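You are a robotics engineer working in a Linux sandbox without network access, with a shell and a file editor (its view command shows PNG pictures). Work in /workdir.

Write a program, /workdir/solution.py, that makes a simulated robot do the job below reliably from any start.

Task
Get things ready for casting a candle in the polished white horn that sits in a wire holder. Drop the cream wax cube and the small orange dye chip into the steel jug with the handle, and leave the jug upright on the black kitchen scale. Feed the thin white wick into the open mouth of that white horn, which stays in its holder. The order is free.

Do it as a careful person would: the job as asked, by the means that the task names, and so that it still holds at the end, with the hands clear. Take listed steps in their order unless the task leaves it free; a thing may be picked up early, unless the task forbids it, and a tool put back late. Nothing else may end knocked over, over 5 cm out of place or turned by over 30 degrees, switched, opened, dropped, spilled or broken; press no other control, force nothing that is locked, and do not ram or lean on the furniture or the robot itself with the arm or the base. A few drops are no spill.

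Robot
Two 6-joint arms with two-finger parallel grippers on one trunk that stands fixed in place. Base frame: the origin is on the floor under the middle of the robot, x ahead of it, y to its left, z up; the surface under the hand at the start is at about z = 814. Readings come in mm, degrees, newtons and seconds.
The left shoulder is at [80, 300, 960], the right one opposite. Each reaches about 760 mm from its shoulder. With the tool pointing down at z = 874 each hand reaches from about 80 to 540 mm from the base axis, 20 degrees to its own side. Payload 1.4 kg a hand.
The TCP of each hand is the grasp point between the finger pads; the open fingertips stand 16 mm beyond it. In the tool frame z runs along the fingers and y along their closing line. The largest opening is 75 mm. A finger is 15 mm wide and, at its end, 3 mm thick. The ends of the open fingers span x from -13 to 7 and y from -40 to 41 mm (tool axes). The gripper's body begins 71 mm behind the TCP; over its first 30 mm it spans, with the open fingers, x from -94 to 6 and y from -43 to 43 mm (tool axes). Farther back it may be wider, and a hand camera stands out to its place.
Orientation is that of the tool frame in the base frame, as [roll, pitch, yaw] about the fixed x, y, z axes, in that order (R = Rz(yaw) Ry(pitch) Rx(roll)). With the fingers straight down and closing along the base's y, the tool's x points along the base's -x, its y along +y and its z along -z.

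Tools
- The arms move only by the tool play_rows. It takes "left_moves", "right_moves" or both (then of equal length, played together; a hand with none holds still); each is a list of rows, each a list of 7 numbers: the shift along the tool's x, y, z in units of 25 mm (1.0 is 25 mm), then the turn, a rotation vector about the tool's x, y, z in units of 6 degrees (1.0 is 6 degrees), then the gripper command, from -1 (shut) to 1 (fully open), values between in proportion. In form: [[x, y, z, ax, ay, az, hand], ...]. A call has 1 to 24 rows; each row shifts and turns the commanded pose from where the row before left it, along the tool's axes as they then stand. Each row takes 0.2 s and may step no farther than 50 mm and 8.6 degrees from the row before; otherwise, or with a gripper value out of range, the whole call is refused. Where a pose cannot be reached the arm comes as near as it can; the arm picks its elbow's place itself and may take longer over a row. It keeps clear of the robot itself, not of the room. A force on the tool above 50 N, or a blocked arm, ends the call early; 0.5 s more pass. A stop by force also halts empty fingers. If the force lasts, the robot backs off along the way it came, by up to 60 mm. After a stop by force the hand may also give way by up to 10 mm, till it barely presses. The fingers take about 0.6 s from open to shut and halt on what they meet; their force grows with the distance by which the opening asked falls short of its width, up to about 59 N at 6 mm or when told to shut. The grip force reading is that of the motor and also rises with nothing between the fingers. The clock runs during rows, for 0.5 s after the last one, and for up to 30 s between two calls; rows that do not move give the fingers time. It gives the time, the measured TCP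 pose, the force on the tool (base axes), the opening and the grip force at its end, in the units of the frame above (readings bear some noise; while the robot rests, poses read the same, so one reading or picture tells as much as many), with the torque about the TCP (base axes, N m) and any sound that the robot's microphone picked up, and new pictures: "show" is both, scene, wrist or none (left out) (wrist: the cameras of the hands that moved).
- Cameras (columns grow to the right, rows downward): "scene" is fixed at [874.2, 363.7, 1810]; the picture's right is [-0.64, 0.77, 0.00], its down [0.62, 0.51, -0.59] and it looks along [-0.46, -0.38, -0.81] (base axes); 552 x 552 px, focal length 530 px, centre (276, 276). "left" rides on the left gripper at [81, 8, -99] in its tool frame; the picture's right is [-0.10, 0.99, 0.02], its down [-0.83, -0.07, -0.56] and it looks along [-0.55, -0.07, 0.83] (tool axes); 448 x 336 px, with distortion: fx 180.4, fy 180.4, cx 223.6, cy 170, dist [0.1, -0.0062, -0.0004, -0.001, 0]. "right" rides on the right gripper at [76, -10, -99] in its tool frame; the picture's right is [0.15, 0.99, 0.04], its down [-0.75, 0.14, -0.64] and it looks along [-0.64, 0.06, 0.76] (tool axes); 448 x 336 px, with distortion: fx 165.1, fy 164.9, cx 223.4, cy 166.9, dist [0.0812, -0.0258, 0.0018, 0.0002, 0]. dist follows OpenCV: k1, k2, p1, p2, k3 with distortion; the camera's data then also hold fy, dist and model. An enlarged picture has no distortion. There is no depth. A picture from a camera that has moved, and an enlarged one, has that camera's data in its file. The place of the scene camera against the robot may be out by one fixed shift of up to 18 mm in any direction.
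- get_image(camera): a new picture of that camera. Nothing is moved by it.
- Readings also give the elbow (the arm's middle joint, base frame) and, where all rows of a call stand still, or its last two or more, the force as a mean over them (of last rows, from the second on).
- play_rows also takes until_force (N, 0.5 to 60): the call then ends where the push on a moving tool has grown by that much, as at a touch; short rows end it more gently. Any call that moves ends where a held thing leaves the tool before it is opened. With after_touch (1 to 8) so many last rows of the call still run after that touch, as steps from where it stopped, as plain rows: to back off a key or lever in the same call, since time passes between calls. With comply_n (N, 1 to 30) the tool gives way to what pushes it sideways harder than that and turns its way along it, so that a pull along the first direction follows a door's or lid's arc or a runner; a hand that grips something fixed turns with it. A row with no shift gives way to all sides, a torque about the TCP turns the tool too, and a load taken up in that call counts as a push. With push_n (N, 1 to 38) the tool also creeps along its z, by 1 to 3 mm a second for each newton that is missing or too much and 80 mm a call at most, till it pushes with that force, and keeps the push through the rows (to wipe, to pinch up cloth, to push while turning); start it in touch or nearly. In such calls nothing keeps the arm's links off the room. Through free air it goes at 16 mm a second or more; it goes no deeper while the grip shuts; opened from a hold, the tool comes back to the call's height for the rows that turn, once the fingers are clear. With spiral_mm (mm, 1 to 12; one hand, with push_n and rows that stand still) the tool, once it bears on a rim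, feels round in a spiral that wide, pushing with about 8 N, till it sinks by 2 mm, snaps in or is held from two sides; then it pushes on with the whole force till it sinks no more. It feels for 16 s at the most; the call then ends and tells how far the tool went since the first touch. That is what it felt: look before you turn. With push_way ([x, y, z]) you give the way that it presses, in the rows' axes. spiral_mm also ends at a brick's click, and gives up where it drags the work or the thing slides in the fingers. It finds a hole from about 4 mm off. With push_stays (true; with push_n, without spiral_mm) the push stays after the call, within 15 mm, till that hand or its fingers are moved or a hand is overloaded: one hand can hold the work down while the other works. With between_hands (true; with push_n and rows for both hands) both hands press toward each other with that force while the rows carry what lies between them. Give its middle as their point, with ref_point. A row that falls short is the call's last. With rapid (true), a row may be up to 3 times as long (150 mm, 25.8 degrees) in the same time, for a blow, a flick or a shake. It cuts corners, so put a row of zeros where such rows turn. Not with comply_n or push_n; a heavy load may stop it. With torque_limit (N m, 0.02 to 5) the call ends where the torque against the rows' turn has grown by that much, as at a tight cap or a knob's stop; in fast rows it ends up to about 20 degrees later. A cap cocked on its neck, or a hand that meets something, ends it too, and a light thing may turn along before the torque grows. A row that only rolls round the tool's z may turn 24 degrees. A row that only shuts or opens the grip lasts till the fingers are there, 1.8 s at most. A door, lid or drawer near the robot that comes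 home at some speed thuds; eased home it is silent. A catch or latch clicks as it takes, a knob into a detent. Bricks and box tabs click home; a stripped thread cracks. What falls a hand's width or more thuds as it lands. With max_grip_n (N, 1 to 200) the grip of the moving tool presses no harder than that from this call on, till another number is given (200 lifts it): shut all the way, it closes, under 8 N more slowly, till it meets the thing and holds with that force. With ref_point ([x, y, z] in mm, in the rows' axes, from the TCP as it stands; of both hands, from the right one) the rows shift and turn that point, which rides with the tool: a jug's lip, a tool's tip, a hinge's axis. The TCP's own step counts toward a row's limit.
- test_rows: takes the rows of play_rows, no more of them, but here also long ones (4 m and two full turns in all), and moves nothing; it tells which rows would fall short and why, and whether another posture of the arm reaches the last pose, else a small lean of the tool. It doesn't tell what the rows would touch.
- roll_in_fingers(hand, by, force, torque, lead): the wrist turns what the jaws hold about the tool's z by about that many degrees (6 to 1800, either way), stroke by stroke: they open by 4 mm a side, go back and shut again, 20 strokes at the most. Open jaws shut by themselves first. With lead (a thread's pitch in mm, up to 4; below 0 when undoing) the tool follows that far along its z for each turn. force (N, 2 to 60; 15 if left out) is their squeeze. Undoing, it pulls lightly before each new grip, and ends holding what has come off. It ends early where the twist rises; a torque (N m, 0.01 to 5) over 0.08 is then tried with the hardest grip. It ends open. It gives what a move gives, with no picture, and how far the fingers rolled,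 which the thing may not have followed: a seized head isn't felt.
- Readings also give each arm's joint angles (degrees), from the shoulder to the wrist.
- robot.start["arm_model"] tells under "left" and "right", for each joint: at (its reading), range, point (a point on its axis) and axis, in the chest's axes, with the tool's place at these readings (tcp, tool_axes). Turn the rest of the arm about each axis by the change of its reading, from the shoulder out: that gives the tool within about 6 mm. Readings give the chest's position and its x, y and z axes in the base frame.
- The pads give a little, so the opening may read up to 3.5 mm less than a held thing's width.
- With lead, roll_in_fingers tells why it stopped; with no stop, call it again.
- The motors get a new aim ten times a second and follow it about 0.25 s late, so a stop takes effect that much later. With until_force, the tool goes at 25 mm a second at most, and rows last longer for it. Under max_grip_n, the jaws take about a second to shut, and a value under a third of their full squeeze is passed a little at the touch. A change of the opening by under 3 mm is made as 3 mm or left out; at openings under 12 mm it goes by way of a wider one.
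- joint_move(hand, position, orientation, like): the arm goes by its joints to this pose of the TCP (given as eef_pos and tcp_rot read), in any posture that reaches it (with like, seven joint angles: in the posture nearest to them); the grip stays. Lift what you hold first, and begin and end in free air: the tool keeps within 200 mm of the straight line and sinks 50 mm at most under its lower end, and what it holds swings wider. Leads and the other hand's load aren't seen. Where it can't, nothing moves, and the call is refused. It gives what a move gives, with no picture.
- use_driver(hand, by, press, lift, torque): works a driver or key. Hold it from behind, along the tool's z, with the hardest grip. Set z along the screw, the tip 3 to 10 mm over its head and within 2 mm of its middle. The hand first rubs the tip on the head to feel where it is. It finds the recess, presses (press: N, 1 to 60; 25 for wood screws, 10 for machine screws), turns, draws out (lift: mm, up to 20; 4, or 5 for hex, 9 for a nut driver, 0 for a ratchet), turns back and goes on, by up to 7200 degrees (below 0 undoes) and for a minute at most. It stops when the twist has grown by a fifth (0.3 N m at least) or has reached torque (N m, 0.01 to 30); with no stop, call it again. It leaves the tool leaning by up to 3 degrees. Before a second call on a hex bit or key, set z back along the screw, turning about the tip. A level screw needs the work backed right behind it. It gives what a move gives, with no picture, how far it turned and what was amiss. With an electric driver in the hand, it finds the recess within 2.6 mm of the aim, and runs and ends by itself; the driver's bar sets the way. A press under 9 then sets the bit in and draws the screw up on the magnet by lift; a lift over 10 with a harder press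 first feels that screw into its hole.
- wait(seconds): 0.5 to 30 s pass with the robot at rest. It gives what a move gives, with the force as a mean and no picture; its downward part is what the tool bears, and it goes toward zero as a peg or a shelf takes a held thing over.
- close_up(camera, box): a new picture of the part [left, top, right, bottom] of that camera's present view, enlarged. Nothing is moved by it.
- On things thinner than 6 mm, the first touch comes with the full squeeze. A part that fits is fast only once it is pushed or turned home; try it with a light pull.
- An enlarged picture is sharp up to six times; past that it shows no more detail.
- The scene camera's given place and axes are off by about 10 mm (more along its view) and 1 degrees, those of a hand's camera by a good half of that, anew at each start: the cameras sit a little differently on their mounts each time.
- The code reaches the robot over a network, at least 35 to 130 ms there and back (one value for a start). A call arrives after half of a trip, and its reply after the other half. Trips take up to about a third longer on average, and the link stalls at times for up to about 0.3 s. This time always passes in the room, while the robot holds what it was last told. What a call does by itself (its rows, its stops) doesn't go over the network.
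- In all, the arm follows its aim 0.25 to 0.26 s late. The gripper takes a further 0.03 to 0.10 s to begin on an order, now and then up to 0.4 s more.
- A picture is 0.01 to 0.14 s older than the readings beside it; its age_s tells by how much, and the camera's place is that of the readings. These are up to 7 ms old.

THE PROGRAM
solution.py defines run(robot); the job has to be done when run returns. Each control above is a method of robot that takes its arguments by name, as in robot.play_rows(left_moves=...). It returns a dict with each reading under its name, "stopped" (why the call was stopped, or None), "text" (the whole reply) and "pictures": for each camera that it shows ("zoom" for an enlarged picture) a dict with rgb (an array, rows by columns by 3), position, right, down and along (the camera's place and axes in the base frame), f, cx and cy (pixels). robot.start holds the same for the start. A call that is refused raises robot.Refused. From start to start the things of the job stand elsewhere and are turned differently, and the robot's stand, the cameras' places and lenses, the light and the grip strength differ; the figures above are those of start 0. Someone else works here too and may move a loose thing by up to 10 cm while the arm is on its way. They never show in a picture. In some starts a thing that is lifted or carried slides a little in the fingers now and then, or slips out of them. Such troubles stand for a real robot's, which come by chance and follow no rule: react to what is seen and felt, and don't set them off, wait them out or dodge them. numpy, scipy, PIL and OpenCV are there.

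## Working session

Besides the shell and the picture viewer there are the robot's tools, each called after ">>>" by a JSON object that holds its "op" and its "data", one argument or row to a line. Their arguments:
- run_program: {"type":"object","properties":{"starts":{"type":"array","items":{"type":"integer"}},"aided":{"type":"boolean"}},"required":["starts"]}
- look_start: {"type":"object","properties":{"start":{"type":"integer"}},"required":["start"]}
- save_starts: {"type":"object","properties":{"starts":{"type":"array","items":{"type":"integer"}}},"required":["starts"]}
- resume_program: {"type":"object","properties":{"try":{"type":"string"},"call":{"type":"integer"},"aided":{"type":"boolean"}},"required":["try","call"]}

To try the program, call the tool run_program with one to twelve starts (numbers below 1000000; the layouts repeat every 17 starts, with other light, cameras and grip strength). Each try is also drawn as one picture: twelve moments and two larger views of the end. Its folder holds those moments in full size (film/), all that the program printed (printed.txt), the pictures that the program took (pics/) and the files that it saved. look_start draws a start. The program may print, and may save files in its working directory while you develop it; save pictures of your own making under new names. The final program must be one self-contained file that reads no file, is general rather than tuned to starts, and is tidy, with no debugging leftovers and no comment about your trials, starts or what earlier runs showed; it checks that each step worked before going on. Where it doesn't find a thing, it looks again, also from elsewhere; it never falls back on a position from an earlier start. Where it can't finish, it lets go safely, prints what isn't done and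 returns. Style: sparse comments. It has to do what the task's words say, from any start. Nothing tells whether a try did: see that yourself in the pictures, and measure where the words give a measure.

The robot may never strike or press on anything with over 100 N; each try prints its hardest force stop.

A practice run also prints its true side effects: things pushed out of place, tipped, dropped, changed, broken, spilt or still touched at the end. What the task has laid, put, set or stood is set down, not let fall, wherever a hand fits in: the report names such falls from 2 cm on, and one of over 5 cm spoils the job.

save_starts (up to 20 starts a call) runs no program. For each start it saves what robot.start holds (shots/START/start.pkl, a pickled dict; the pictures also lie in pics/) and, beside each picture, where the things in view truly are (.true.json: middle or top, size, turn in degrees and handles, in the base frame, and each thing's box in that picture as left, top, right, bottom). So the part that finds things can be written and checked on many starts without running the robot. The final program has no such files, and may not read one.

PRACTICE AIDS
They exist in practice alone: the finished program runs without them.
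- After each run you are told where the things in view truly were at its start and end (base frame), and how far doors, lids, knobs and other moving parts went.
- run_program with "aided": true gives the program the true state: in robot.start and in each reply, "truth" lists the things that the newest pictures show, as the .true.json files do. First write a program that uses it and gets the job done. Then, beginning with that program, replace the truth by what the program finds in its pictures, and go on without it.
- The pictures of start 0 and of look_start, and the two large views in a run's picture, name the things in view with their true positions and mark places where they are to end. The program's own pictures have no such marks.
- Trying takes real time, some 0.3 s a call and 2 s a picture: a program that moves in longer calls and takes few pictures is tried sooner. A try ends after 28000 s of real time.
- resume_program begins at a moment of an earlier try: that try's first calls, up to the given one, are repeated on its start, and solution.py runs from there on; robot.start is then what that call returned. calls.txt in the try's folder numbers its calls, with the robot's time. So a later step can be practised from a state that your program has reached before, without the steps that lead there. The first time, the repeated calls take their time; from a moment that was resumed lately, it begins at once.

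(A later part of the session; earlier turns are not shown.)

```bash
cd /workdir && cat src/h_job.py
```

```text
# ---------------------------------------------------------------- the job

LOOKOUTS = ((10, 32, 300, -30), (-20, 20, 280, -5), (-55, 26, 340, -10))
OUTWARD, PARKED = (-25, 28, 300, 30), (10, 24, 300, -30)
STEPS = {"wick": "the wick is not in the horn", "wax cube": "the wax cube is not in the jug",
         "dye chip": "the dye chip is not in the jug", "jug": "the jug is not on the scale"}
MOST_TRIES = 5


class Job:
    def __init__(self, robot):
        self.rig, self.room = Rig(robot), Room()
        self.plan, self.things = Planner(self.rig, self.room), self.room.things
        self.troubles = (Trouble, robot.Refused)
        self.done, self.tries = set(), dict.fromkeys(STEPS, 0)
        self.held, self.sweeps = None, 0

    # -- looking

    def sweep(self):
        """Pictures of the whole workplace from several stances of each hand, other ones each time."""
        rig, views = self.rig, []
        change = np.array([-6, 3, 25, 12]) * (0, 1, -1)[self.sweeps % 3]
        self.sweeps += 1
        for left, right in [*zip(LOOKOUTS, LOOKOUTS[::-1]), (OUTWARD, OUTWARD)]:
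            rig.follow({"left": [perch("left", *(left + change))], "right": [perch("right", *(right + change))]})
            for hand in HANDS:
                views.append(rig.picture(hand))
                if left != OUTWARD:
                    views += [rig.picture(hand, box) for box in ([0, 0, 240, 180], [208, 0, 448, 180])]
        rig.follow({hand: [perch(hand, *PARKED)] for hand in HANDS})
        views += [rig.picture(camera) for camera in (*HANDS, "scene")]
        return views + [rig.zoom("scene", np.array([520.0, -40.0, rig.cal.table + 45]), 400)]

    def first_look(self):
        rig = self.rig
        lifts = {h: [solve_arm(h, frame(tool_axes(0, tilt), rig.tool(h)[:3, 3] + z * UP)) for tilt, z in ((4, 45), (16, 125))]
                 for h in HANDS}
        rig.follow({h: [q for q in lifts[h] if q is not None] + [perch(h, *PARKED)] for h in HANDS})
        views = self.sweep()
        rig.cal.solve()
        self.room.top = TableTop(views, rig.cal.table)
        self.take_stock(views)

    def look_again(self):
        views = self.sweep()
        for view in views:
            if view.camera in HANDS and not view.enlarged:
                self.rig.cal.register(view)
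        self.take_stock(views)

    def take_stock(self, views):
        self.things.clear()
        for name in ("jug", "horn", "scale", "wick", *BITS):
            if name in self.done and name != "jug":
                continue
            for view in views:
                self.room.hide_tall_things(view, name, None)
            found = sorted(candidates(name, views, self.room.top), key=lambda thing: -thing.fit)[:2]
            if found and found[0].fit < 1.3 * LEAST_FIT[name]:
                found = [refit(name, views + self.glance(name, thing.at), self.room.top, thing) for thing in found]
            if best_of(found, LEAST_FIT[name]):
                self.things[name] = best_of(found, LEAST_FIT[name])
        self.room.chart(views)

    def glance(self, name, point, radius=130):
        """Enlarged pictures of a place from the cameras that have it in sight."""
        point, views = point + (50 if name == "wick" else 0) * UP, []
        around = point + lattice(*[span(0.3 * radius, 0.3 * radius)] * 3)
        for camera in ("scene", *HANDS):
            if self.room.hide_tall_things(self.rig.viewfinder(camera), name, point).sees(around).mean() > 0.2:
                views.append(self.room.hide_tall_things(self.rig.zoom(camera, point, radius), name, point))
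        return views

    def refind(self, name, views):
        """Brings a thing's place up to date; tells whether it was still where it had been."""
        old, top = self.things[name], self.room.top
        found = [refit(name, views, top, old)]
        if views and not best_of(found, 1.3 * LEAST_FIT[name]):
            found += candidates(name, views, top, old.at, 125)
        new = best_of(found, LEAST_FIT[name])
        if not new:
            raise Trouble(f"the {name} is no longer in sight")
        self.things[name] = new
        return norm((new.at - old.at)[:2]) < 8

    # -- getting about

    def travel(self, hand, q, opening=None, load=None):
        if opening is not None:
            self.rig.set_opening(hand, opening)
        if abs(q - self.rig.arms[hand].goal).max() > 0.05:
            way = self.plan.route(hand, q, opening or self.rig.opening(hand), load)
            self.rig.follow({hand: way}, 32.0 if load is None else 22.0)

    def park(self, hand):
        self.travel(hand, perch(hand, *PARKED))

    def choose(self, name):
        if name not in self.things or {"wick": "horn", "jug": "scale"}.get(name, "jug") not in self.things:
            return None
        if name in BITS:
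            return self.plan.bit_grip(name)
        return self.plan.wick_grip() if name == "wick" else self.plan.jug_move()

    def hover_over(self, name):
        """Brings a hand over a thing and looks till it is sure where that is; returns the grip and the pictures."""
        views = None
        for _ in range(6):
            grip = self.choose(name)
            if not grip:
                raise Trouble(f"no hand gets at the {name}")
            self.park(OTHER[grip.hand])
            self.travel(grip.hand, grip.path[-1], grip.opening)
            if views:
                return grip, views
            views = self.glance(name, self.things[name].at)
            views = views if self.refind(name, views) else None
        raise Trouble(f"the {name} does not stay in one place")

    def close_on(self, name, force):
        """Brings the fingers round a thing, with a last look from close by, and shuts them."""
        rig = self.rig
        for last_chance in (False, False, True):
            grip, views = self.hover_over(name)
            thing = self.things[name]
            rig.line(grip.hand, grip.poses[1])
            rig.settle(grip.hand, tries=1)
            close = self.glance(name, thing.at, 75)
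            if best_of([refit(name, close, self.room.top, thing)], 0.75 * LEAST_FIT[name]):
                self.refind(name, views + close)
                break
            if not last_chance:
                rig.line(grip.hand, grip.poses[-1])
        grip.poses = [shifted(T, (self.things[name].at - thing.at) * [1, 1, 0]) for T in grip.poses]
        rig.line(grip.hand, grip.poses[0], 9.0)
        if norm(rig.settle(grip.hand)) > 7:
            raise Trouble(f"the fingers met something by the {name}")
        rig.jaws(grip.hand, 0, max_grip_n=force)
        grip.name, grip.tool, grip.thing = name, rig.tool(grip.hand), self.things.pop(name)
        self.held = grip
        return grip

    def check_hold(self, least, most):
        if not least < self.rig.opening(self.held.hand) < most:
            raise (Slipped if self.rig.opening(self.held.hand) < 0.4 else Trouble)(f"the {self.held.name} is not held")

    def let_go(self, opening):
        self.rig.jaws(self.held.hand, opening)
        self.held = None

    # -- the steps

    def drop_in(self, name):
        rig, grip = self.rig, self.close_on(name, 20)
        hand, bit = grip.hand, grip.thing
        widths = 0.55 * grip.width, 1.45 * grip.width
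        self.check_hold(*widths)
        rig.line(hand, grip.poses[-1])
        point = apply(inverse(grip.tool), bit.at) * [1, 0, 1]
        load, steady = np.array([[*point, 0.75 * grip.width]]), False
        for _ in range(5):
            self.check_hold(*widths)
            drop = self.plan.drop(hand, self.things["jug"], point, grip.width + 10)
            if not drop:
                raise Trouble("the jug is out of reach")
            self.travel(hand, drop.path[1 if steady else -1], load=load)
            if steady:
                break
            steady = self.refind("jug", self.glance("jug", self.things["jug"].at))
        rig.line(hand, drop.poses[0], 9.0)
        rig.settle(hand, point, 3.0, 1)
        self.check_hold(*widths)
        self.let_go(rig.opening(hand) + 11)
        rig.line(hand, drop.poses[-1])
        self.done.add(name)

    def feed_wick(self, name):
        rig, grip = self.rig, self.close_on(name, 25)
        hand = grip.hand
        self.check_hold(0.4, 6)
        end, tip = apply(inverse(grip.tool), [grip.thing.at, grip.thing.tip]) * [1, 0, 1]
        hang = Thing(grip=tip + 17 * unit(end - tip), end=end)
        rig.line(hand, grip.poses[2])
        steady = False
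        for _ in range(5):
            self.check_hold(0.4, 6)
            feed = self.plan.feed(hand, hang.grip, hang.end)
            if not feed:
                raise Trouble("the wick cannot be led into the horn")
            self.travel(hand, feed.path[-1], load=wick_balls(hang.end, hang.grip))
            if steady:
                break
            views = self.glance("horn", self.things["horn"].at + 40 * UP, 100)
            hang = fit_held_wick(views, rig.tool(hand), hang.grip, hang.end)
            steady = self.refind("horn", views)
        for T in feed.poses[2::-1]:
            rig.line(hand, T, 8.0)
            if norm(rig.settle(hand, hang.end, 3.0, 1)) > 10:
                raise Trouble("the wick met something at the horn")
        self.check_hold(0.4, 6)
        self.let_go(16)
        rig.line(hand, feed.poses[1])
        self.glance("horn", self.things["horn"].at, 60)
        self.done.add(name)

    def stand_jug(self, name):
        rig, top = self.rig, self.room.top
        for hand in HANDS:
            self.park(hand)
        self.refind("scale", self.glance("scale", self.things["scale"].at, 200))
        grip = self.close_on(name, 200)
        hand, jug = grip.hand, grip.thing
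        self.check_hold(0.4, 16)
        hold = inverse(grip.tool) @ jug_frame(jug)
        rim = grip.spot + min(jug.at[2] - top.z, 1.06 * JUG_HEIGHT) * UP
        way = self.plan.carry(hand, hold, rim)
        if not way:
            raise Trouble("there is no free way for the jug")
        rig.follow({hand: [rig.arms[hand].goal]}, weight=0.6)
        rig.follow({hand: way.path[:1]}, 8.0, 1.0)
        for first in range(1, len(way.path), 7):
            rig.settle(hand, within=4.0, tries=2)
            self.check_hold(0.4, 16)
            rig.follow({hand: way.path[first:first + 7]}, 16.0)
        rig.settle(hand, within=4.0, tries=2)
        self.check_hold(0.4, 16)
        foot = apply(hold, (grip.spot[2] - rim[2]) * UP)
        down = shifted(rig.goal(hand), grip.spot - apply(rig.goal(hand), foot))
        rig.line(hand, shifted(down, 12 * UP), 8.0)
        rig.settle(hand, foot, 3.0, 2)
        rig.line(hand, down, 4.0)
        rig.line(hand, shifted(down, -4 * UP), 1.0, 0.0)
        self.let_go(30)
        rig.line(hand, shifted(down, 45 * UP), 9.0)
        jug.at, jug.yaw = rim, heading((down @ hold)[:, 0])
        self.things["jug"] = jug
        self.park(hand)
        views = self.glance("jug", rim - 60 * UP, 190)
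        self.refind("jug", views)
        self.refind("scale", views)
        if self.jug_on_scale():
            self.done.add(name)

    def jug_on_scale(self):
        jug, scale = self.things.get("jug"), self.things.get("scale")
        return bool(jug and scale) and norm((jug.at - scale.pan)[:2]) < 20

    # -- order and recovery

    def next_step(self):
        def costs(names):
            grips = {name: self.choose(name) for name in names}
            return {name: grip.cost + 8 * self.tries[name] for name, grip in grips.items() if grip}

        todo = [name for name in STEPS if name not in self.done and self.tries[name] < MOST_TRIES]
        now = costs(name for name in todo if name != "jug")
        if "jug" in todo and min(now.values(), default=99) > 10 and self.choose("jug"):
            jug = self.things["jug"]
            self.things["jug"] = Thing(**{**vars(jug), "at": self.things["scale"].pan + JUG_HEIGHT * UP})
            later = costs(now)
            self.things["jug"] = jug
            now = {name: cost for name, cost in now.items() if cost < later.get(name, 99) + 5} or {"jug": 0}
        return min(now, key=lambda name: max(now[name], 6), default=None)

    def back_off(self):
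        """Puts down what is held and brings both hands clear."""
        rig, grip = self.rig, self.held
        if grip and rig.opening(grip.hand) > 0.4:
            if grip.name == "jug":
                T = rig.tool(grip.hand)
                rig.line(grip.hand, shifted(T, (grip.tool[2, 3] - T[2, 3]) * UP), 5.0, 0.0)
            else:
                self.travel(grip.hand, grip.path[2])
                rig.line(grip.hand, grip.poses[0], 9.0)
        if grip:
            self.let_go(grip.opening)
        for hand in HANDS:
            above = shifted(rig.goal(hand), 50 * UP)
            if rig.cal.joints(hand, above) is not None:
                rig.line(hand, above)
            self.park(hand)

    def work(self):
        self.first_look()
        upset, vain_looks = False, 0
        for _ in range(len(STEPS) * MOST_TRIES):
            try:
                if upset:
                    self.back_off()
                    self.look_again()
                name = self.next_step()
                upset, vain_looks = not name, 0 if name else vain_looks + 1
                if len(self.done) == len(STEPS) or vain_looks > 2:
                    return
                if name:
                    self.tries[name] += 1
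                    {"wick": self.feed_wick, "jug": self.stand_jug}.get(name, self.drop_in)(name)
            except self.troubles as trouble:
                print(f"Looking again: {trouble}")
                upset = True


def run(robot):
    job = Job(robot)
    try:
        job.work()
        job.back_off()
    except job.troubles as trouble:
        print(f"Stopped: {trouble}")
    undone = [text for name, text in STEPS.items() if name not in job.done]
    print("Not done: " + "; ".join(undone) if undone else "Done.")
```

```bash
cd /workdir && cat src/d_find.py
```

```text
# ---------------------------------------------------------------- finding things

PALE, ORANGE, WARM, CREAM = (0.1, 0.5, 0.4), (1.0, -0.7, -0.3), (1.3, 0.2, -0.5), (-1.0, 2.0, 0.0)
BITS = {"wax cube": Thing(size=np.array([28.3, 28.3, 24.5]), mix=PALE, outline=CREAM, low=0.15, high=0.75),
        "dye chip": Thing(size=np.array([14.0, 14.0, 9.6]), mix=ORANGE, outline=ORANGE, low=0.08, high=0.45)}
WICK_LENGTH, JUG_HEIGHT, JUG_RIM, HORN_HEIGHT, HORN_LIP = 102.0, 125.0, 39.0, 228.0, 25.0
SCALE_SIZE = np.array([208.0, 160.0, 17.0])


def sharpest(views, point):
    """The sharpest picture of a point from each stance."""
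    return list({v.stance: v for v in sorted(views, key=lambda v: v.f) if v.sees(point).mean() > 0.5}.values())


def plane_layers(images, grid, z, slope=0.2):
    """For each stance, its images as they would lie on the plane at z, and where that is seen."""
    layers = {}
    for view in sorted(images, key=lambda v: v.f):
        layer, seen = grid.lay(view, images[view], z, slope)
        under, before = layers.get(view.stance, (0, False))
        layers[view.stance] = np.where(seen if layer.ndim == 2 else seen[..., None], layer, under), seen | before
    return layers


def overlay(images, grid, z, slope=0.2):
    total, count = np.zeros((2,) + grid.shape, np.float32)
    for layer, seen in plane_layers(images, grid, z, slope).values():
        total += layer
        count += seen
    return total / np.maximum(count, 1), count


def peaks(score, apart, most):
    top = (score == cv2.dilate(score, np.ones((2 * int(apart) + 1,) * 2))) & (score > max(0.35 * score.max(), 1e-4))
    return np.argwhere(top)[np.argsort(-score[top])][:most]


def climb(score, x, steps, rounds=9, tries=120):
    """Local search for the best x; score takes a batch."""
    dice = np.random.default_rng(0)
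    x, steps = np.array(x, float), np.array(steps, float)
    mean = x
    for _ in range(rounds):
        batch = np.vstack([x, mean, mean + dice.normal(size=(tries, len(x))) * steps])
        values = score(batch)
        elite = batch[np.argsort(-values)[:tries // 10]]
        x, mean, steps = elite[0], elite[:tries // 20].mean(0), 0.3 * steps + 0.65 * elite.std(0)
    return x, float(values.max())


def cross_section(view, image, points, along, width):
    """The image left of, on and right of curves through points, and where that is in sight."""
    uv = view.project(points)
    side = across(view.project(points + along) - uv) * width
    return (*sample(image, np.stack([uv + side, uv, uv - side])), sample(view.free, uv, cv2.INTER_NEAREST) > 0)


def thin_bright(view, mix, mm):
    size = view.pixel_mm(view.on_plane(view.c, 900.0)) if view.camera == "scene" else 400.0 / view.f
    image = blur(view.against_wood(mix), 0.6)
    return np.tanh(cv2.morphologyEx(image, cv2.MORPH_TOPHAT, disc(max(mm / size, 2))) ** 2 / 0.04)


class Ridges:
    """Scores curves in space by how well they lie on thin bright lines in the pictures."""

    def __init__(self, views, near, mix, mm, faint=0.15):
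        self.layers, self.faint = [], faint
        for view in sharpest(views, near):
            width = max(mm / float(view.pixel_mm(near).mean()), 1.8)
            self.layers.append((view, blur(view.against_wood(mix), width / 3.5), width))

    def each(self, points, along):
        out = []
        for view, image, width in self.layers:
            left, on, right, seen = cross_section(view, image, points, along, width)
            ridge = on - (left + right) / 2 - 0.35 * abs(left - right)
            out.append((np.tanh(np.maximum(ridge, -0.02) / self.faint) * seen, seen))
        return np.array(out).reshape((-1, 2) + points.shape[:-1]).swapaxes(0, 1)

    def __call__(self, points, along):
        ridge, seen = self.each(points, along)
        return ridge.sum((0, -1)) / (seen.sum((0, -1)) + 0.3 * points.shape[-2])


class TableTop:
    def __init__(self, views, z):
        self.z, self.grid = z, Grid((160, -1100), (1300, 1100), 4.0)
        share, count = overlay({v: v.wood.astype(np.float32) for v in views}, self.grid, z)
        wood = cv2.morphologyEx(((share > 0.7) & (count > 1)).astype(np.uint8), cv2.MORPH_OPEN, disc(4))
        if not wood.any():
            raise Trouble("the table is not in sight")
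        labels, _ = ndimage.label(cv2.dilate(wood, disc(4)))
        main = wood * (labels == np.bincount(labels[wood > 0]).argmax())
        self.corners = self.grid.place(cv2.convexHull(cv2.findNonZero(main))[:, 0], z)[:, :2]

    def depth(self, points):
        """How far inside the table's edge the points are."""
        inward = across(self.corners - np.roll(self.corners, -1, 0))
        return (np.asarray(points)[..., :2] @ inward.T - (self.corners * inward).sum(1)).min(-1)


def bit_likeness(view, kind):
    return np.clip((view.against_wood(kind.mix) - kind.low) / (kind.high - kind.low), 0, 1)


def fit_bit(views, kind, at, table, reach=3.0):
    """Fits a block that stands on the table to its outline in the pictures."""
    layers = []
    for view in sharpest(views, at):
        width = max(2.2 / view.pixel_mm(at), 1.4)
        layers.append((view, blur(view.against_wood(kind.outline), width / 2), width))

    def score(batch):
        axes = np.stack([level(batch[:, 2]), level(batch[:, 2] + 90), np.tile(UP, (len(batch), 1))], 1)
        half = axes * batch[:, 3:, None] / 2
        centre = np.c_[batch[:, :2], table + batch[:, 5] / 2]
        total, weight = 0.0, 1e-6
        for view, image, width in layers:
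            outward = np.cross(unit(centre - view.eye)[:, None], axes)
            middles = np.sign(outward @ axes.swapaxes(1, 2)) @ half
            edges = middles[:, :, None] + half[:, :, None] * span(0.7, 0.35)[:, None]
            along = np.concatenate([axes, -axes], 1)[:, :, None]
            out, _, within, seen = cross_section(view, image, centre[:, None, None] + np.hstack([edges, -edges]),
                                                 along, width)
            length = np.tile(norm(outward), 2)[..., None] / max(view.pixel_mm(at), 0.5)
            total += (np.tanh((within - out) / kind.high) * seen * length).sum((1, 2))
            weight += ((0.75 * seen + 0.25) * length).sum((1, 2))
        sizes = np.sort(batch[:, 3:]) / np.sort(kind.size)
        return total / weight - 0.5 * (sizes.mean(1) - 1) ** 2 - 2 * sizes.var(1)

    starts = np.array([np.r_[at[:2], yaw, kind.size] for yaw in range(0, 90, 10)])
    x, fit = climb(score, starts[score(starts).argmax()], np.r_[reach, reach, 20, 1.0, 1.0, 1.2], 11)
    face = np.r_[x[:2], table + x[5]] + lattice([-0.3, 0, 0.3], [-0.3, 0, 0.3], [0]) * x[3:] @ turn(2, x[2]).T
    likeness = np.median([sample(bit_likeness(view, kind), view.project(face)).mean() for view, _, _ in layers] or [0])
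    return Thing(at=np.r_[x[:2], table + x[5] / 2], yaw=x[2], size=x[3:], fit=fit * min(likeness / 0.6, 1.0))


def best_of(things, least):
    return max((t for t in things if t and t.fit > least), key=lambda t: t.fit, default=None)


def find_bit(views, kind, grid, allowed, table):
    z = table + 0.75 * kind.size[2]
    like, count = overlay({v: bit_likeness(v, kind) for v in views}, grid, z)
    wood, _ = overlay({v: v.wood.astype(np.float32) for v in views}, grid, table)
    r = kind.size[0] / 2 / grid.step
    around = cv2.blur(wood, (int(2 * r + 24 / grid.step),) * 2)
    score = (blur(like ** 2, 0.45 * r) - blur(like ** 2, 1.6 * r)) * count / (count + 1) * allowed
    fits = []
    for i, j in peaks(score * np.minimum(around, 0.4), 2 * r, 7):
        fits.append(fit_bit(views, kind, grid.place((j, i), z), table))
        fits[-1].fit *= min(around[i, j] / (0.55 - 0.008 * kind.size[0]), 1.0)
    return fits


def wick_line(ridges, foot, tip, part=np.linspace(0.12, 0.95, 22)):
    along = (tip - foot)[..., None, :]
    return ridges(foot[..., None, :] + along * part[:, None], unit(along))


def fit_standing_wick(views, foot):
    """Each camera may be out by a few millimetres, and one alone does not count for much."""
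    ridges = Ridges(views, foot + np.outer([30, 65, 90], UP), CREAM, 3.3)
    moves = lattice(span(9, 0.75), span(9, 0.75), [0]).reshape(25, 25, 3)
    heights = WICK_LENGTH * np.r_[np.linspace(0.12, 0.95, 22), np.linspace(1.15, 1.35, 6), np.linspace(-0.35, -0.15, 6)]
    ridge, seen = ridges.each(foot + moves[:, :, None] + np.outer(heights, UP), UP)
    lines = ridge[..., :22].mean(-1) - np.maximum(ridge[..., 22:].mean(-1) - 0.1, 0)
    slack = -0.015 * norm(moves[None, 7:-7, 7:-7]) ** 2
    score = ndimage.grey_dilation(lines, structure=slack).sum(0) / max(seen[:, 12, 12, :22].mean(-1).sum(), 2.4)
    i, j = np.unravel_index((score - 0.001 * norm(moves) ** 2).argmax(), score.shape)
    return Thing(at=foot + moves[i, j], tip=foot + moves[i, j] + WICK_LENGTH * UP, upright=True, fit=score[i, j])


def find_standing_wick(views, grid, allowed, table):
    images = {v: cv2.dilate(thin_bright(v, PALE, 4.0), disc(1)) for v in views}
    layers = [overlay(images, grid, table + h) for h in range(12, 95, 13)]
    score = np.mean([np.sqrt(share * count / (count + 1)) for share, count in layers], 0) ** 2 * allowed
    return [fit_standing_wick(views, grid.place((j, i), table)) for i, j in peaks(score, 10 / grid.step, 5)]


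def fit_held_wick(views, tool, grip, end):
    """Where a wick has slid to in the fingers: its gripped point and its lower end, in the tool's axes."""
    turns, slides = span(45, 1.0), span(9, 0.75)
    angle = heading((end - grip)[::-2]) + turns
    way = level(angle)[:, None, [1, 2, 0]]
    starts = grip + level(angle + 90)[:, None, [1, 2, 0]] * slides[:, None]
    points = apply(tool, starts[:, :, None] + way[:, :, None] * np.linspace(16, norm(end - grip) - 6, 24)[:, None])
    along, score = way[:, :, None] @ tool[:3, :3].T, -0.004 * abs(turns)[:, None] - 0.012 * abs(slides)
    for view in views:
        layers = [Ridges([view], points[45, 12], np.multiply(PALE, sign), 3.5, 0.08).each(points, along)[0]
                  for sign in (1, -1)]
        ridge = np.maximum(*layers).sum(0).mean(-1) ** 2
        side_on = abs(unit(view.eye - tool[:3, 3]) @ tool[:3, 1])
        score = score + ndimage.maximum_filter(ridge, (3, 5)) * max(side_on - 0.2, 0)
    i, j = np.unravel_index(score.argmax(), score.shape)
    return Thing(grip=starts[i, j], end=starts[i, j] + way[i, 0] * norm(end - grip), fit=score[i, j])


def ring_spots(views, mix, grid, allowed, heights, radius, most):
    """Places where a thin bright level ring may lie."""
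    images = {v: thin_bright(v, mix, 4.5) for v in views}
    r = norm(lattice(*[span(radius + 14, grid.step)] * 2))
    ring, halo = np.exp(-((r - radius) / 3.0) ** 2), np.exp(-((r - radius) / 9.0) ** 2)
    kernel = (ring / ring.sum() - 0.8 * halo / halo.sum()).reshape(int(len(r) ** 0.5), -1).astype(np.float32)
    scores = []
    for z in heights:
        share, count = overlay(images, grid, z, 0.1)
        scores.append(cv2.filter2D(np.minimum(share * count / (count + 1), 0.6) ** 2, -1, kernel) * allowed)
    scores = np.array(scores)
    return [grid.place((j, i), heights[scores[:, i, j].argmax()])
            for i, j in peaks(scores.max(0), 15 / grid.step, most)]


def jug_rim(batch):
    """Rims for rows of x, y, z, the handle's heading and radius."""
    around = np.arange(-177.0, 180, 6)
    spout = np.minimum(1 / np.cos(np.radians(np.maximum(38 - abs(around), 0))), 1.22)
    rim = level(batch[:, 3:4] + 180 + around) * (batch[:, 4:5] * spout)[..., None]
    return batch[:, None, :3] + rim, unit(np.roll(rim, -1, 1) - np.roll(rim, 1, 1))


def fit_jug(views, at, yaw=0.0, radius=JUG_RIM, height=3.0):
    near = at + radius * level(np.arange(0.0, 360, 60))
    rough, fine = Ridges(views, near, PALE, 6.0), Ridges(views, near, PALE, 3.5)
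    x, _ = climb(lambda b: rough(*jug_rim(b)), np.r_[at, yaw, radius], [3, 3, height, 0, height / 3], 8)
    turned = x + np.outer(np.arange(0, 360, 6), np.eye(5)[3])
    x = turned[rough(*jug_rim(turned)).argmax()]
    x, fit = climb(lambda b: fine(*jug_rim(b)), x, [1.5, 1.5, height / 2, 6, height / 4], 8)
    return Thing(at=x[:3], yaw=wrap(x[3]), radius=x[4], fit=fit)


def find_jug(views, grid, allowed, table):
    heights = table + JUG_HEIGHT + np.arange(-12, 32, 4.0)
    return [fit_jug(views, at) for at in ring_spots(views, PALE, grid, allowed, heights, JUG_RIM, 3)]


def fit_mouth(views, at, reach=5.0):
    """Fits the lip of the horn and the outline of its upper end."""
    around, down = level(np.arange(0.0, 360, 12)), -np.arange(4.0, 40, 5)[:, None] * UP
    views, x = sharpest(views, at - [[0, 0, 0], [0, 0, 20]]), np.r_[at, HORN_LIP]
    for mm, steps in ((6.0, [reach, reach, reach, 0.3]), (1.6, [2, 2, 2, 0.6])):
        widths = [max(mm / v.pixel_mm(at), 1.0) for v in views]
        images = [blur(v.against_wood(WARM), w / 2) for v, w in zip(views, widths)]

        def score(batch):
            centre, lip, total, weight = batch[:, None, :3], batch[:, 3:, None], np.zeros(len(batch)), 60.0
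            for view, image, width in zip(views, images, widths):
                away = level(heading(at - view.eye))
                far, side = around[around @ away > 0], np.cross(away, UP)
                points = np.hstack([(lip - 2.2) * around, (lip + 2.2) * far, (lip + 2) * side + down,
                                    down - (lip + 2) * side])
                along = np.vstack([np.cross(around, UP), np.cross(UP, far), 0 * down + UP, 0 * down - UP])
                out, _, within, seen = cross_section(view, image, centre + points, along, width)
                trust = seen * np.clip(1.2 / view.pixel_mm(at), 0.3, 1.5)
                total += (np.tanh(np.maximum(within - out, -0.03) / 0.2) * trust).sum(1)
                weight += trust.sum(1)
            return total / weight - 0.003 * (batch[:, 3] - HORN_LIP) ** 2

        x, fit = climb(score, x, steps, 8)
    return Thing(at=x[:3], radius=x[3], fit=fit)


def find_mouth(views, grid, allowed, table):
    pale = {v: np.clip(v.against_wood(PALE) / 0.25, 0, 1) for v in views}
    layers = [overlay(pale, grid, table + HORN_HEIGHT - d, 0.1) for d in (15, 25, 35, 70, 85)]
    body = np.mean([share * count / (count + 1) * (count > 2) for share, count in layers], 0) ** 3
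    score = (blur(body, 8 / grid.step) - blur(body, 40 / grid.step)) * allowed
    fits = [fit_mouth(views, grid.place((j, i), table + HORN_HEIGHT), 8.0) for i, j in peaks(score, 30 / grid.step, 4)]
    for mouth in fits:
        below = mouth.at + lattice([-10, 0, 10], [-10, 0, 10], [-15, -30, -45, -70])
        mouth.fit *= np.median([np.median(sample(pale[v], v.project(below))) for v in sharpest(views, below)] or [0.0])
    return fits


def scale_outline(inset=0.0):
    long, wide = SCALE_SIZE[:2] / 2 - inset
    points = [(long * s, y, 0) for s in (1, -1) for y in span(56, 8)]
    points += [(x, wide * s, 0) for s in (1, -1) for x in span(80, 8)]
    along = [(0, s, 0) for s in (1, -1) for _ in span(56, 8)] + [(-s, 0, 0) for s in (1, -1) for _ in span(80, 8)]
    return np.array(points), np.array(along, float)


def fit_scale(views, at, yaw):
    outline, along = scale_outline()
    x = np.r_[at[:2], yaw, 1.0]
    for mm, steps in ((9.0, [5, 5, 3, 0.02]), (4.0, [2, 2, 1, 0.01])):
        layers = []
        for view in sharpest(views, at + outline @ turn(2, yaw).T):
            width = max(mm / view.pixel_mm(at), 1.5)
            layers.append((view, blur(view.wood.astype(np.float32), width / 2), width))

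        def score(batch):
            axes = np.stack([level(batch[:, 2]), level(batch[:, 2] + 90)], 1)
            points = np.c_[batch[:, :2], np.full(len(batch), at[2])][:, None] + outline[:, :2] @ axes * batch[:, 3:, None]
            ways = along[:, :2] @ axes
            total, weight = np.zeros(len(batch)), 0.3 * len(outline)
            for view, image, width in layers:
                facing = (np.cross(ways, UP) * (view.eye - points)).sum(2) > 0
                out, _, within, seen = cross_section(view, image, points - 10 * facing[..., None] * UP, ways, width)
                total += ((out - within) * seen).sum(1)
                weight += seen.sum(1)
            return total / weight

        x, fit = climb(score, x, steps, 7, 80)
    centre, lit = np.r_[x[:2], at[2]], []
    for yaw in (x[2], x[2] + 180):
        display = centre + lattice([-86, -80, -74], span(24, 6), [0]) @ turn(2, yaw).T * x[3]
        lit.append(np.median([np.percentile(sample(v.tone, v.project(display)), 70)
                              - np.median(sample(v.tone, v.project(display + 32 * level(yaw))))
                              for v in sharpest(views, display)] or [0.0]))
    yaw = x[2] + 180 * np.argmax(lit)
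    return Thing(at=centre, yaw=wrap(yaw), pan=centre + 17 * level(yaw), fit=fit * np.clip(max(lit) / 0.4, 0.3, 1))


def find_scale(views, grid, allowed, table):
    z = table + SCALE_SIZE[2]
    black = {v: (~v.wood * np.where(v.against_wood((1, 0, 0)) < -0.1, 1.0, 0.4)).astype(np.float32) for v in views}
    share, _ = overlay(black, grid, z)
    offsets = span(150, grid.step)
    xy = lattice(offsets, offsets).reshape(len(offsets), -1, 2)
    yaws, scores = np.arange(-90, 90, 7.5), []
    for yaw in yaws:
        beyond = (abs(xy @ turn(2, yaw)[:2, :2]) - SCALE_SIZE[:2] / 2).max(2)
        within, border = beyond < -4, (beyond > 8) & (beyond < 28)
        scores.append(cv2.filter2D(share, -1, np.float32(within / within.sum() - border / border.sum())) * allowed)
    scores = np.array(scores)
    return [fit_scale(views, grid.place((j, i), z), yaws[scores[:, i, j].argmax()])
            for i, j in peaks(scores.max(0), 60 / grid.step, 2)]


LEAST_FIT = {"wax cube": 0.3, "dye chip": 0.34, "wick": 0.45, "jug": 0.3, "horn": 0.22, "scale": 0.3}


def candidates(name, views, top, near=None, reach=None):
    """Fits of a thing anywhere on the table, or within reach of a place."""
    step = 4.0 if name == "scale" else 2.0
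    if near is None:
        grid = Grid(WORK_LOW, WORK_HIGH, step)
        allowed = top.depth(grid.xy) > 0
    else:
        grid = Grid(near - reach - 38 * step, near + reach + 38 * step, step)
        allowed = (top.depth(grid.xy) > 0) & (norm(grid.xy - near[:2]) < reach)
    if name in BITS:
        return find_bit(views, BITS[name], grid, allowed, top.z)
    finder = {"wick": find_standing_wick, "jug": find_jug, "horn": find_mouth, "scale": find_scale}[name]
    return finder(views, grid, allowed, top.z)


def refit(name, views, top, thing):
    """Fits a thing anew where it was last seen."""
    if name in BITS:
        return fit_bit(views, BITS[name], thing.at, top.z)
    if name == "wick":
        return fit_standing_wick(views, thing.at)
    if name == "jug":
        return fit_jug(views, thing.at, thing.yaw, thing.radius, height=1.5 * (len(views) > 2))
    return fit_mouth(views, thing.at, 3.0) if name == "horn" else fit_scale(views, thing.at, thing.yaw)
```

```bash
cd /workdir && cat src/a_kin.py src/b_view.py
```

```text
from types import SimpleNamespace as Thing

import cv2
import numpy as np
from scipy import ndimage
from scipy.spatial.transform import Rotation

HANDS = ("left", "right")
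SIDE = {"left": 1.0, "right": -1.0}
OTHER = {"left": "right", "right": "left"}
UP = np.array([0.0, 0.0, 1.0])
WORK_LOW, WORK_HIGH = (220.0, -680.0), (920.0, 680.0)


class Trouble(Exception):
    """A step did not work."""


class Slipped(Trouble):
    """What was held has left the fingers."""


# ---------------------------------------------------------------- geometry

def turn(axis, degrees):
    c, s = np.cos(np.radians(degrees)), np.sin(np.radians(degrees))
    i, j = (axis + 1) % 3, (axis + 2) % 3
    R = np.eye(3)
    R[i, i], R[i, j], R[j, i], R[j, j] = c, -s, s, c
    return R


def frame(R, p):
    T = np.eye(4)
    T[:3, :3], T[:3, 3] = R, p
    return T


def inverse(T):
    return frame(T[:3, :3].T, -T[:3, :3].T @ T[:3, 3])


def apply(T, points):
    return np.asarray(points, float) @ T[:3, :3].T + T[:3, 3]


def from_twist(v):
    """Frame from a shift (mm) and a rotation vector (degrees)."""
    return frame(cv2.Rodrigues(np.radians(np.asarray(v[3:], float)))[0], v[:3])


def to_twist(T):
    return np.r_[T[:3, 3], Rotation.from_matrix(T[:3, :3]).as_rotvec(degrees=True)]


def shifted(T, by):
    return frame(T[:3, :3], T[:3, 3] + by)


def norm(v):
    return np.linalg.norm(v, axis=-1)


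def unit(v):
    return v / np.maximum(norm(v), 1e-9)[..., None]


def wrap(degrees, period=360.0):
    return (degrees + period / 2) % period - period / 2


def heading(v):
    return float(np.degrees(np.arctan2(v[1], v[0])))


def level(degrees):
    a = np.radians(degrees)
    return np.stack([np.cos(a), np.sin(a), np.zeros_like(a)], -1)


def tool_axes(yaw, tilt, lean=0.0):
    """Fingers down, swung up by tilt toward the heading yaw; lean tips the closing line."""
    return turn(2, yaw) @ turn(0, lean) @ turn(1, 180.0 - tilt)


# ---------------------------------------------------------------- the arms

UPPER_ARM, FOREARM, FOREARM_BEND, WRIST = 264.0, 252.3, 13.76, 74.0
WRIST_TO_TCP = np.array([44.0, 0.0, 166.3])
JOINT_LOW = np.array([-140.0, -85.0, 16.0, -86.0, -85.0, -116.0])
JOINT_HIGH = np.array([140.0, 115.0, 172.0, 86.0, 85.0, 116.0])


def arm_root(hand):
    return np.array([60.0, 300.0 * SIDE[hand], 960.0])


def arm_chain(hand, q):
    """Shoulder, elbow and both wrist points, and the tool's frame."""
    R = turn(2, q[0])
    shoulder = arm_root(hand) + 20.0 * R[:, 0]
    elbow = shoulder + UPPER_ARM * (R @ turn(1, q[1]))[:, 2]
    wrist = elbow + FOREARM * (R @ turn(1, q[1] + q[2] - FOREARM_BEND))[:, 2]
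    R = R @ turn(1, q[1] + q[2] + q[3])
    knuckle = wrist + WRIST * R[:, 2]
    R = R @ turn(0, q[4]) @ turn(2, q[5])
    return np.array([shoulder, elbow, wrist, knuckle]), frame(R, knuckle + R @ WRIST_TO_TCP)


def forward(hand, q):
    return arm_chain(hand, q)[1]


def solve_arm(hand, T, margin=0.0):
    """Joint angles that give the tool's frame T, or None."""
    knuckle = T[:3, 3] - T[:3, :3] @ WRIST_TO_TCP - arm_root(hand)
    swing = heading(knuckle)
    M = turn(2, -swing) @ T[:3, :3]
    pitch = np.degrees(np.arctan2(M[0, 2], M[2, 2])) % 360.0
    side = np.degrees(np.arcsin(np.clip(-M[1, 2], -1, 1)))
    roll = np.degrees(np.arctan2(M[1, 0], M[1, 1]))
    out = np.hypot(*knuckle[:2]) - 20.0 - WRIST * np.sin(np.radians(pitch))
    up = knuckle[2] - WRIST * np.cos(np.radians(pitch))
    c = (out ** 2 + up ** 2 - UPPER_ARM ** 2 - FOREARM ** 2) / (2 * UPPER_ARM * FOREARM)
    if abs(c) > 1:
        return None
    bend = np.arccos(c)
    lift = np.degrees(np.arctan2(out, up) - np.arctan2(FOREARM * np.sin(bend), UPPER_ARM + FOREARM * c))
    elbow = np.degrees(bend) + FOREARM_BEND
    q = np.array([swing, lift, elbow, pitch - lift - elbow, side, roll])
    return q if np.all(q >= JOINT_LOW + margin) and np.all(q <= JOINT_HIGH - margin) else None


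def pose_of(reply, hand):
    R = Rotation.from_euler("xyz", reply[hand + "_tcp_rot"], degrees=True).as_matrix()
    return frame(R, reply[hand + "_eef_pos"])


def joints_of(reply, hand):
    a, s = reply[hand + "_joint angles"], SIDE[hand]
    q = solve_arm(hand, pose_of(reply, hand), -20.0)
    return np.array([-s * a[0], a[1], a[3], a[4], -s * (a[5] - 90.0), -s * a[6]]) if q is None else q


# Sections of one finger in the tool's axes: z, thickness, lowest x.
FINGER = np.array([[12.5, 1.6, -7.0], [4.5, 3.3, -13.0], [-3.5, 4.7, -19.5], [-11.5, 6.0, -24.0],
                   [-21.5, 9.7, -31.0], [-45.5, 19.9, -48.0], [-55.5, 23.1, -62.0], [-71.0, 23.5, -82.0]])
FINGER_FACE, FINGER_TIP, WIDEST = 7.5, 16.0, 75.0


def gripper_hulls(opening):
    hulls = []
    for s in (1, -1):
        rings = [[(x, s * (opening / 2 + y), z) for x in (FINGER_FACE, back) for y in (0, thick)]
                 for z, thick, back in FINGER]
        hulls += [np.array(a + b) for a, b in zip(rings, rings[1:])]
    wide = max(opening / 2 + 26, 42)
    hulls.append(np.array([(x, y, z) for x in (FINGER_FACE, -94) for y in (-wide, wide) for z in (-64, -125)]))
    return hulls


# ---------------------------------------------------------------- pictures

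class View:
    """A picture freed of distortion; T is the camera's frame in the room."""

    def __init__(self, picture, camera, reply, enlarged=False):
        self.rgb = np.ascontiguousarray(picture["rgb"], np.uint8)
        self.size = np.array(self.rgb.shape[1::-1])
        self.f = float(picture["f"])
        self.c = np.array([picture["cx"], picture["cy"]], float) - 0.5
        self.K = np.array([[self.f, 0, self.c[0]], [0, self.f, self.c[1]], [0, 0, 1]])
        self.inside = np.ones(self.rgb.shape[:2], np.uint8)
        if picture.get("dist") is not None and np.any(picture["dist"]):
            raw = self.K.copy()
            raw[1, 1] = picture.get("fy") or self.f
            where = cv2.initUndistortRectifyMap(raw, np.array(picture["dist"], float), None, self.K,
                                                self.rgb.shape[1::-1], cv2.CV_32FC1)
            self.rgb = cv2.remap(self.rgb, *where, cv2.INTER_CUBIC, borderMode=cv2.BORDER_REPLICATE)
            self.inside = cv2.remap(self.inside, *where, cv2.INTER_NEAREST)
        axes = np.array([picture["right"], picture["down"], picture["along"]], float).T
        self.T = self.given = frame(Rotation.from_matrix(axes).as_matrix(), picture["position"])
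        self.camera, self.enlarged = camera, enlarged
        self.joints = {h: joints_of(reply, h) for h in HANDS}
        self.opening = {h: reply[h + "_opening"] for h in HANDS}
        self.free = self.inside.copy()

    @property
    def eye(self):
        return self.T[:3, 3]

    @property
    def tone(self):
        return np.log(cv2.cvtColor(self.rgb, cv2.COLOR_RGB2GRAY).astype(np.float32) + 25.0)

    def against_wood(self, mix=None):
        """Log colour relative to the table's, or a mix of its three channels."""
        colour = np.log((self.rgb + np.float32(12)) / (self.wood_colour + 12).astype(np.float32))
        return colour if mix is None else colour @ np.float32(mix)

    def lens(self, local):
        return local[..., :2] / np.maximum(local[..., 2:], 1.0) * self.f + self.c

    def project(self, points):
        return self.lens((np.asarray(points, float) - self.eye) @ self.T[:3, :3])

    def rays(self, uv):
        uv = (np.asarray(uv, float) - self.c) / self.f
        return unit(np.concatenate([uv, np.ones_like(uv[..., :1])], -1)) @ self.T[:3, :3].T

    def on_plane(self, uv, z):
        d = self.rays(uv)
        return self.eye + d * ((z - self.eye[2]) / np.minimum(d[..., 2], -1e-3))[..., None]

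    def pixel_mm(self, points):
        return np.maximum((np.asarray(points) - self.eye) @ self.T[:3, 2], 1.0) / self.f

    def sees(self, points):
        return sample(self.free, self.project(points), cv2.INTER_NEAREST) > 0

    def hide(self, local, margin):
        local = local[local[:, 2] > 10]
        if len(local) > 2:
            hull = cv2.convexHull(np.clip(self.lens(local), -9000, 9000).round().astype(np.int32))
            cv2.fillConvexPoly(self.free, hull, 0)
            cv2.polylines(self.free, [hull], True, 0, int(2 * margin * self.f) + 1)


def sample(image, uv, how=cv2.INTER_LINEAR):
    flat = np.clip(uv, -30000, 30000).reshape(-1, 2).astype(np.float32)
    n = len(flat)
    grid = np.concatenate([flat, np.zeros((256 - n % 256, 2), np.float32)]).reshape(-1, 256, 2)
    out = cv2.remap(image, grid, None, how)
    return out.reshape((-1,) + image.shape[2:])[:n].reshape(uv.shape[:-1] + image.shape[2:])


def blur(image, sigma):
    return cv2.GaussianBlur(image, (0, 0), sigma)


def disc(radius):
    n = 2 * max(int(round(radius)), 1) + 1
    return cv2.getStructuringElement(cv2.MORPH_ELLIPSE, (n, n))


class Grid:
    """A level raster: rows run along x, columns along y."""

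    def __init__(self, low, high, step):
        self.low, self.step = np.array(low[:2], float), step
        self.xy = np.stack(np.meshgrid(np.arange(low[0], high[0], step), np.arange(low[1], high[1], step),
                                       indexing="ij"), -1).astype(float)
        self.shape = self.xy.shape[:2]

    def points(self, z):
        return np.dstack([self.xy, np.full(self.shape, z)])

    def place(self, col_row, z):
        xy = self.low + self.step * np.asarray(col_row, float)[..., ::-1]
        return np.concatenate([xy, np.full(xy.shape[:-1] + (1,), z)], -1)

    def cell(self, points):
        return ((np.asarray(points)[..., :2] - self.low) / self.step)[..., ::-1]

    def lay(self, view, image, z, slope=0.25):
        """The image as it would lie on the plane at z, and where that is seen."""
        plane = np.array([[0, self.step, 0], [self.step, 0, 0], np.r_[self.low, z] - view.eye]).T
        warp = (view.K @ view.T[:3, :3].T @ plane, self.shape[::-1])
        seen = cv2.warpPerspective(view.free, *warp, flags=cv2.WARP_INVERSE_MAP | cv2.INTER_NEAREST) > 0
        x, y, drop = self.xy[:, :1, 0] - view.eye[0], self.xy[:1, :, 1] - view.eye[1], view.eye[2] - z
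        seen &= x * view.T[0, 2] > drop * view.T[2, 2] - y * view.T[1, 2]
        seen &= x * x < (max(drop, 0) / slope) ** 2 - y * y
        return cv2.warpPerspective(image, *warp, flags=cv2.WARP_INVERSE_MAP | cv2.INTER_LINEAR,
                                   borderMode=cv2.BORDER_REPLICATE), seen


def slopes(image, sigma, floor):
    """Gradient with its size evened out, so that faint and strong edges count alike."""
    smooth = blur(image, sigma)
    g = np.dstack([cv2.Sobel(smooth, -1, 1, 0), cv2.Sobel(smooth, -1, 0, 1)]) / 8
    return g / np.sqrt(blur((g * g).sum(2), 3 * sigma) + floor ** 2)[..., None]


def lattice(*axes):
    return np.stack(np.meshgrid(*axes, indexing="ij"), -1).reshape(-1, len(axes))


def span(half, step):
    n = int(round(half / step))
    return np.arange(-n, n + 1) * float(step)


def across(v):
    return unit(np.stack([-v[..., 1], v[..., 0]], -1))


def like_wood(rgb, wood):
    """Where a picture has the table's colour, in light, sheen or soft shade."""
    c = blur(rgb.astype(np.float32), 0.8)
    grey, tint = c.mean(2), wood - wood.mean()
    c -= grey[..., None]
    share = c @ (tint / (tint @ tint)).astype(np.float32)
    off = np.sqrt(np.maximum((c * c).sum(2) / (tint @ tint) - share ** 2, 0))
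    light = grey / wood.mean()
    return ((share > 0.42 * np.clip(light, 0.6, 1.15)) & (share < 1.7) & (off < 0.1 + 0.3 * share)
            & (light > 0.5) & (light < 1.75))
```

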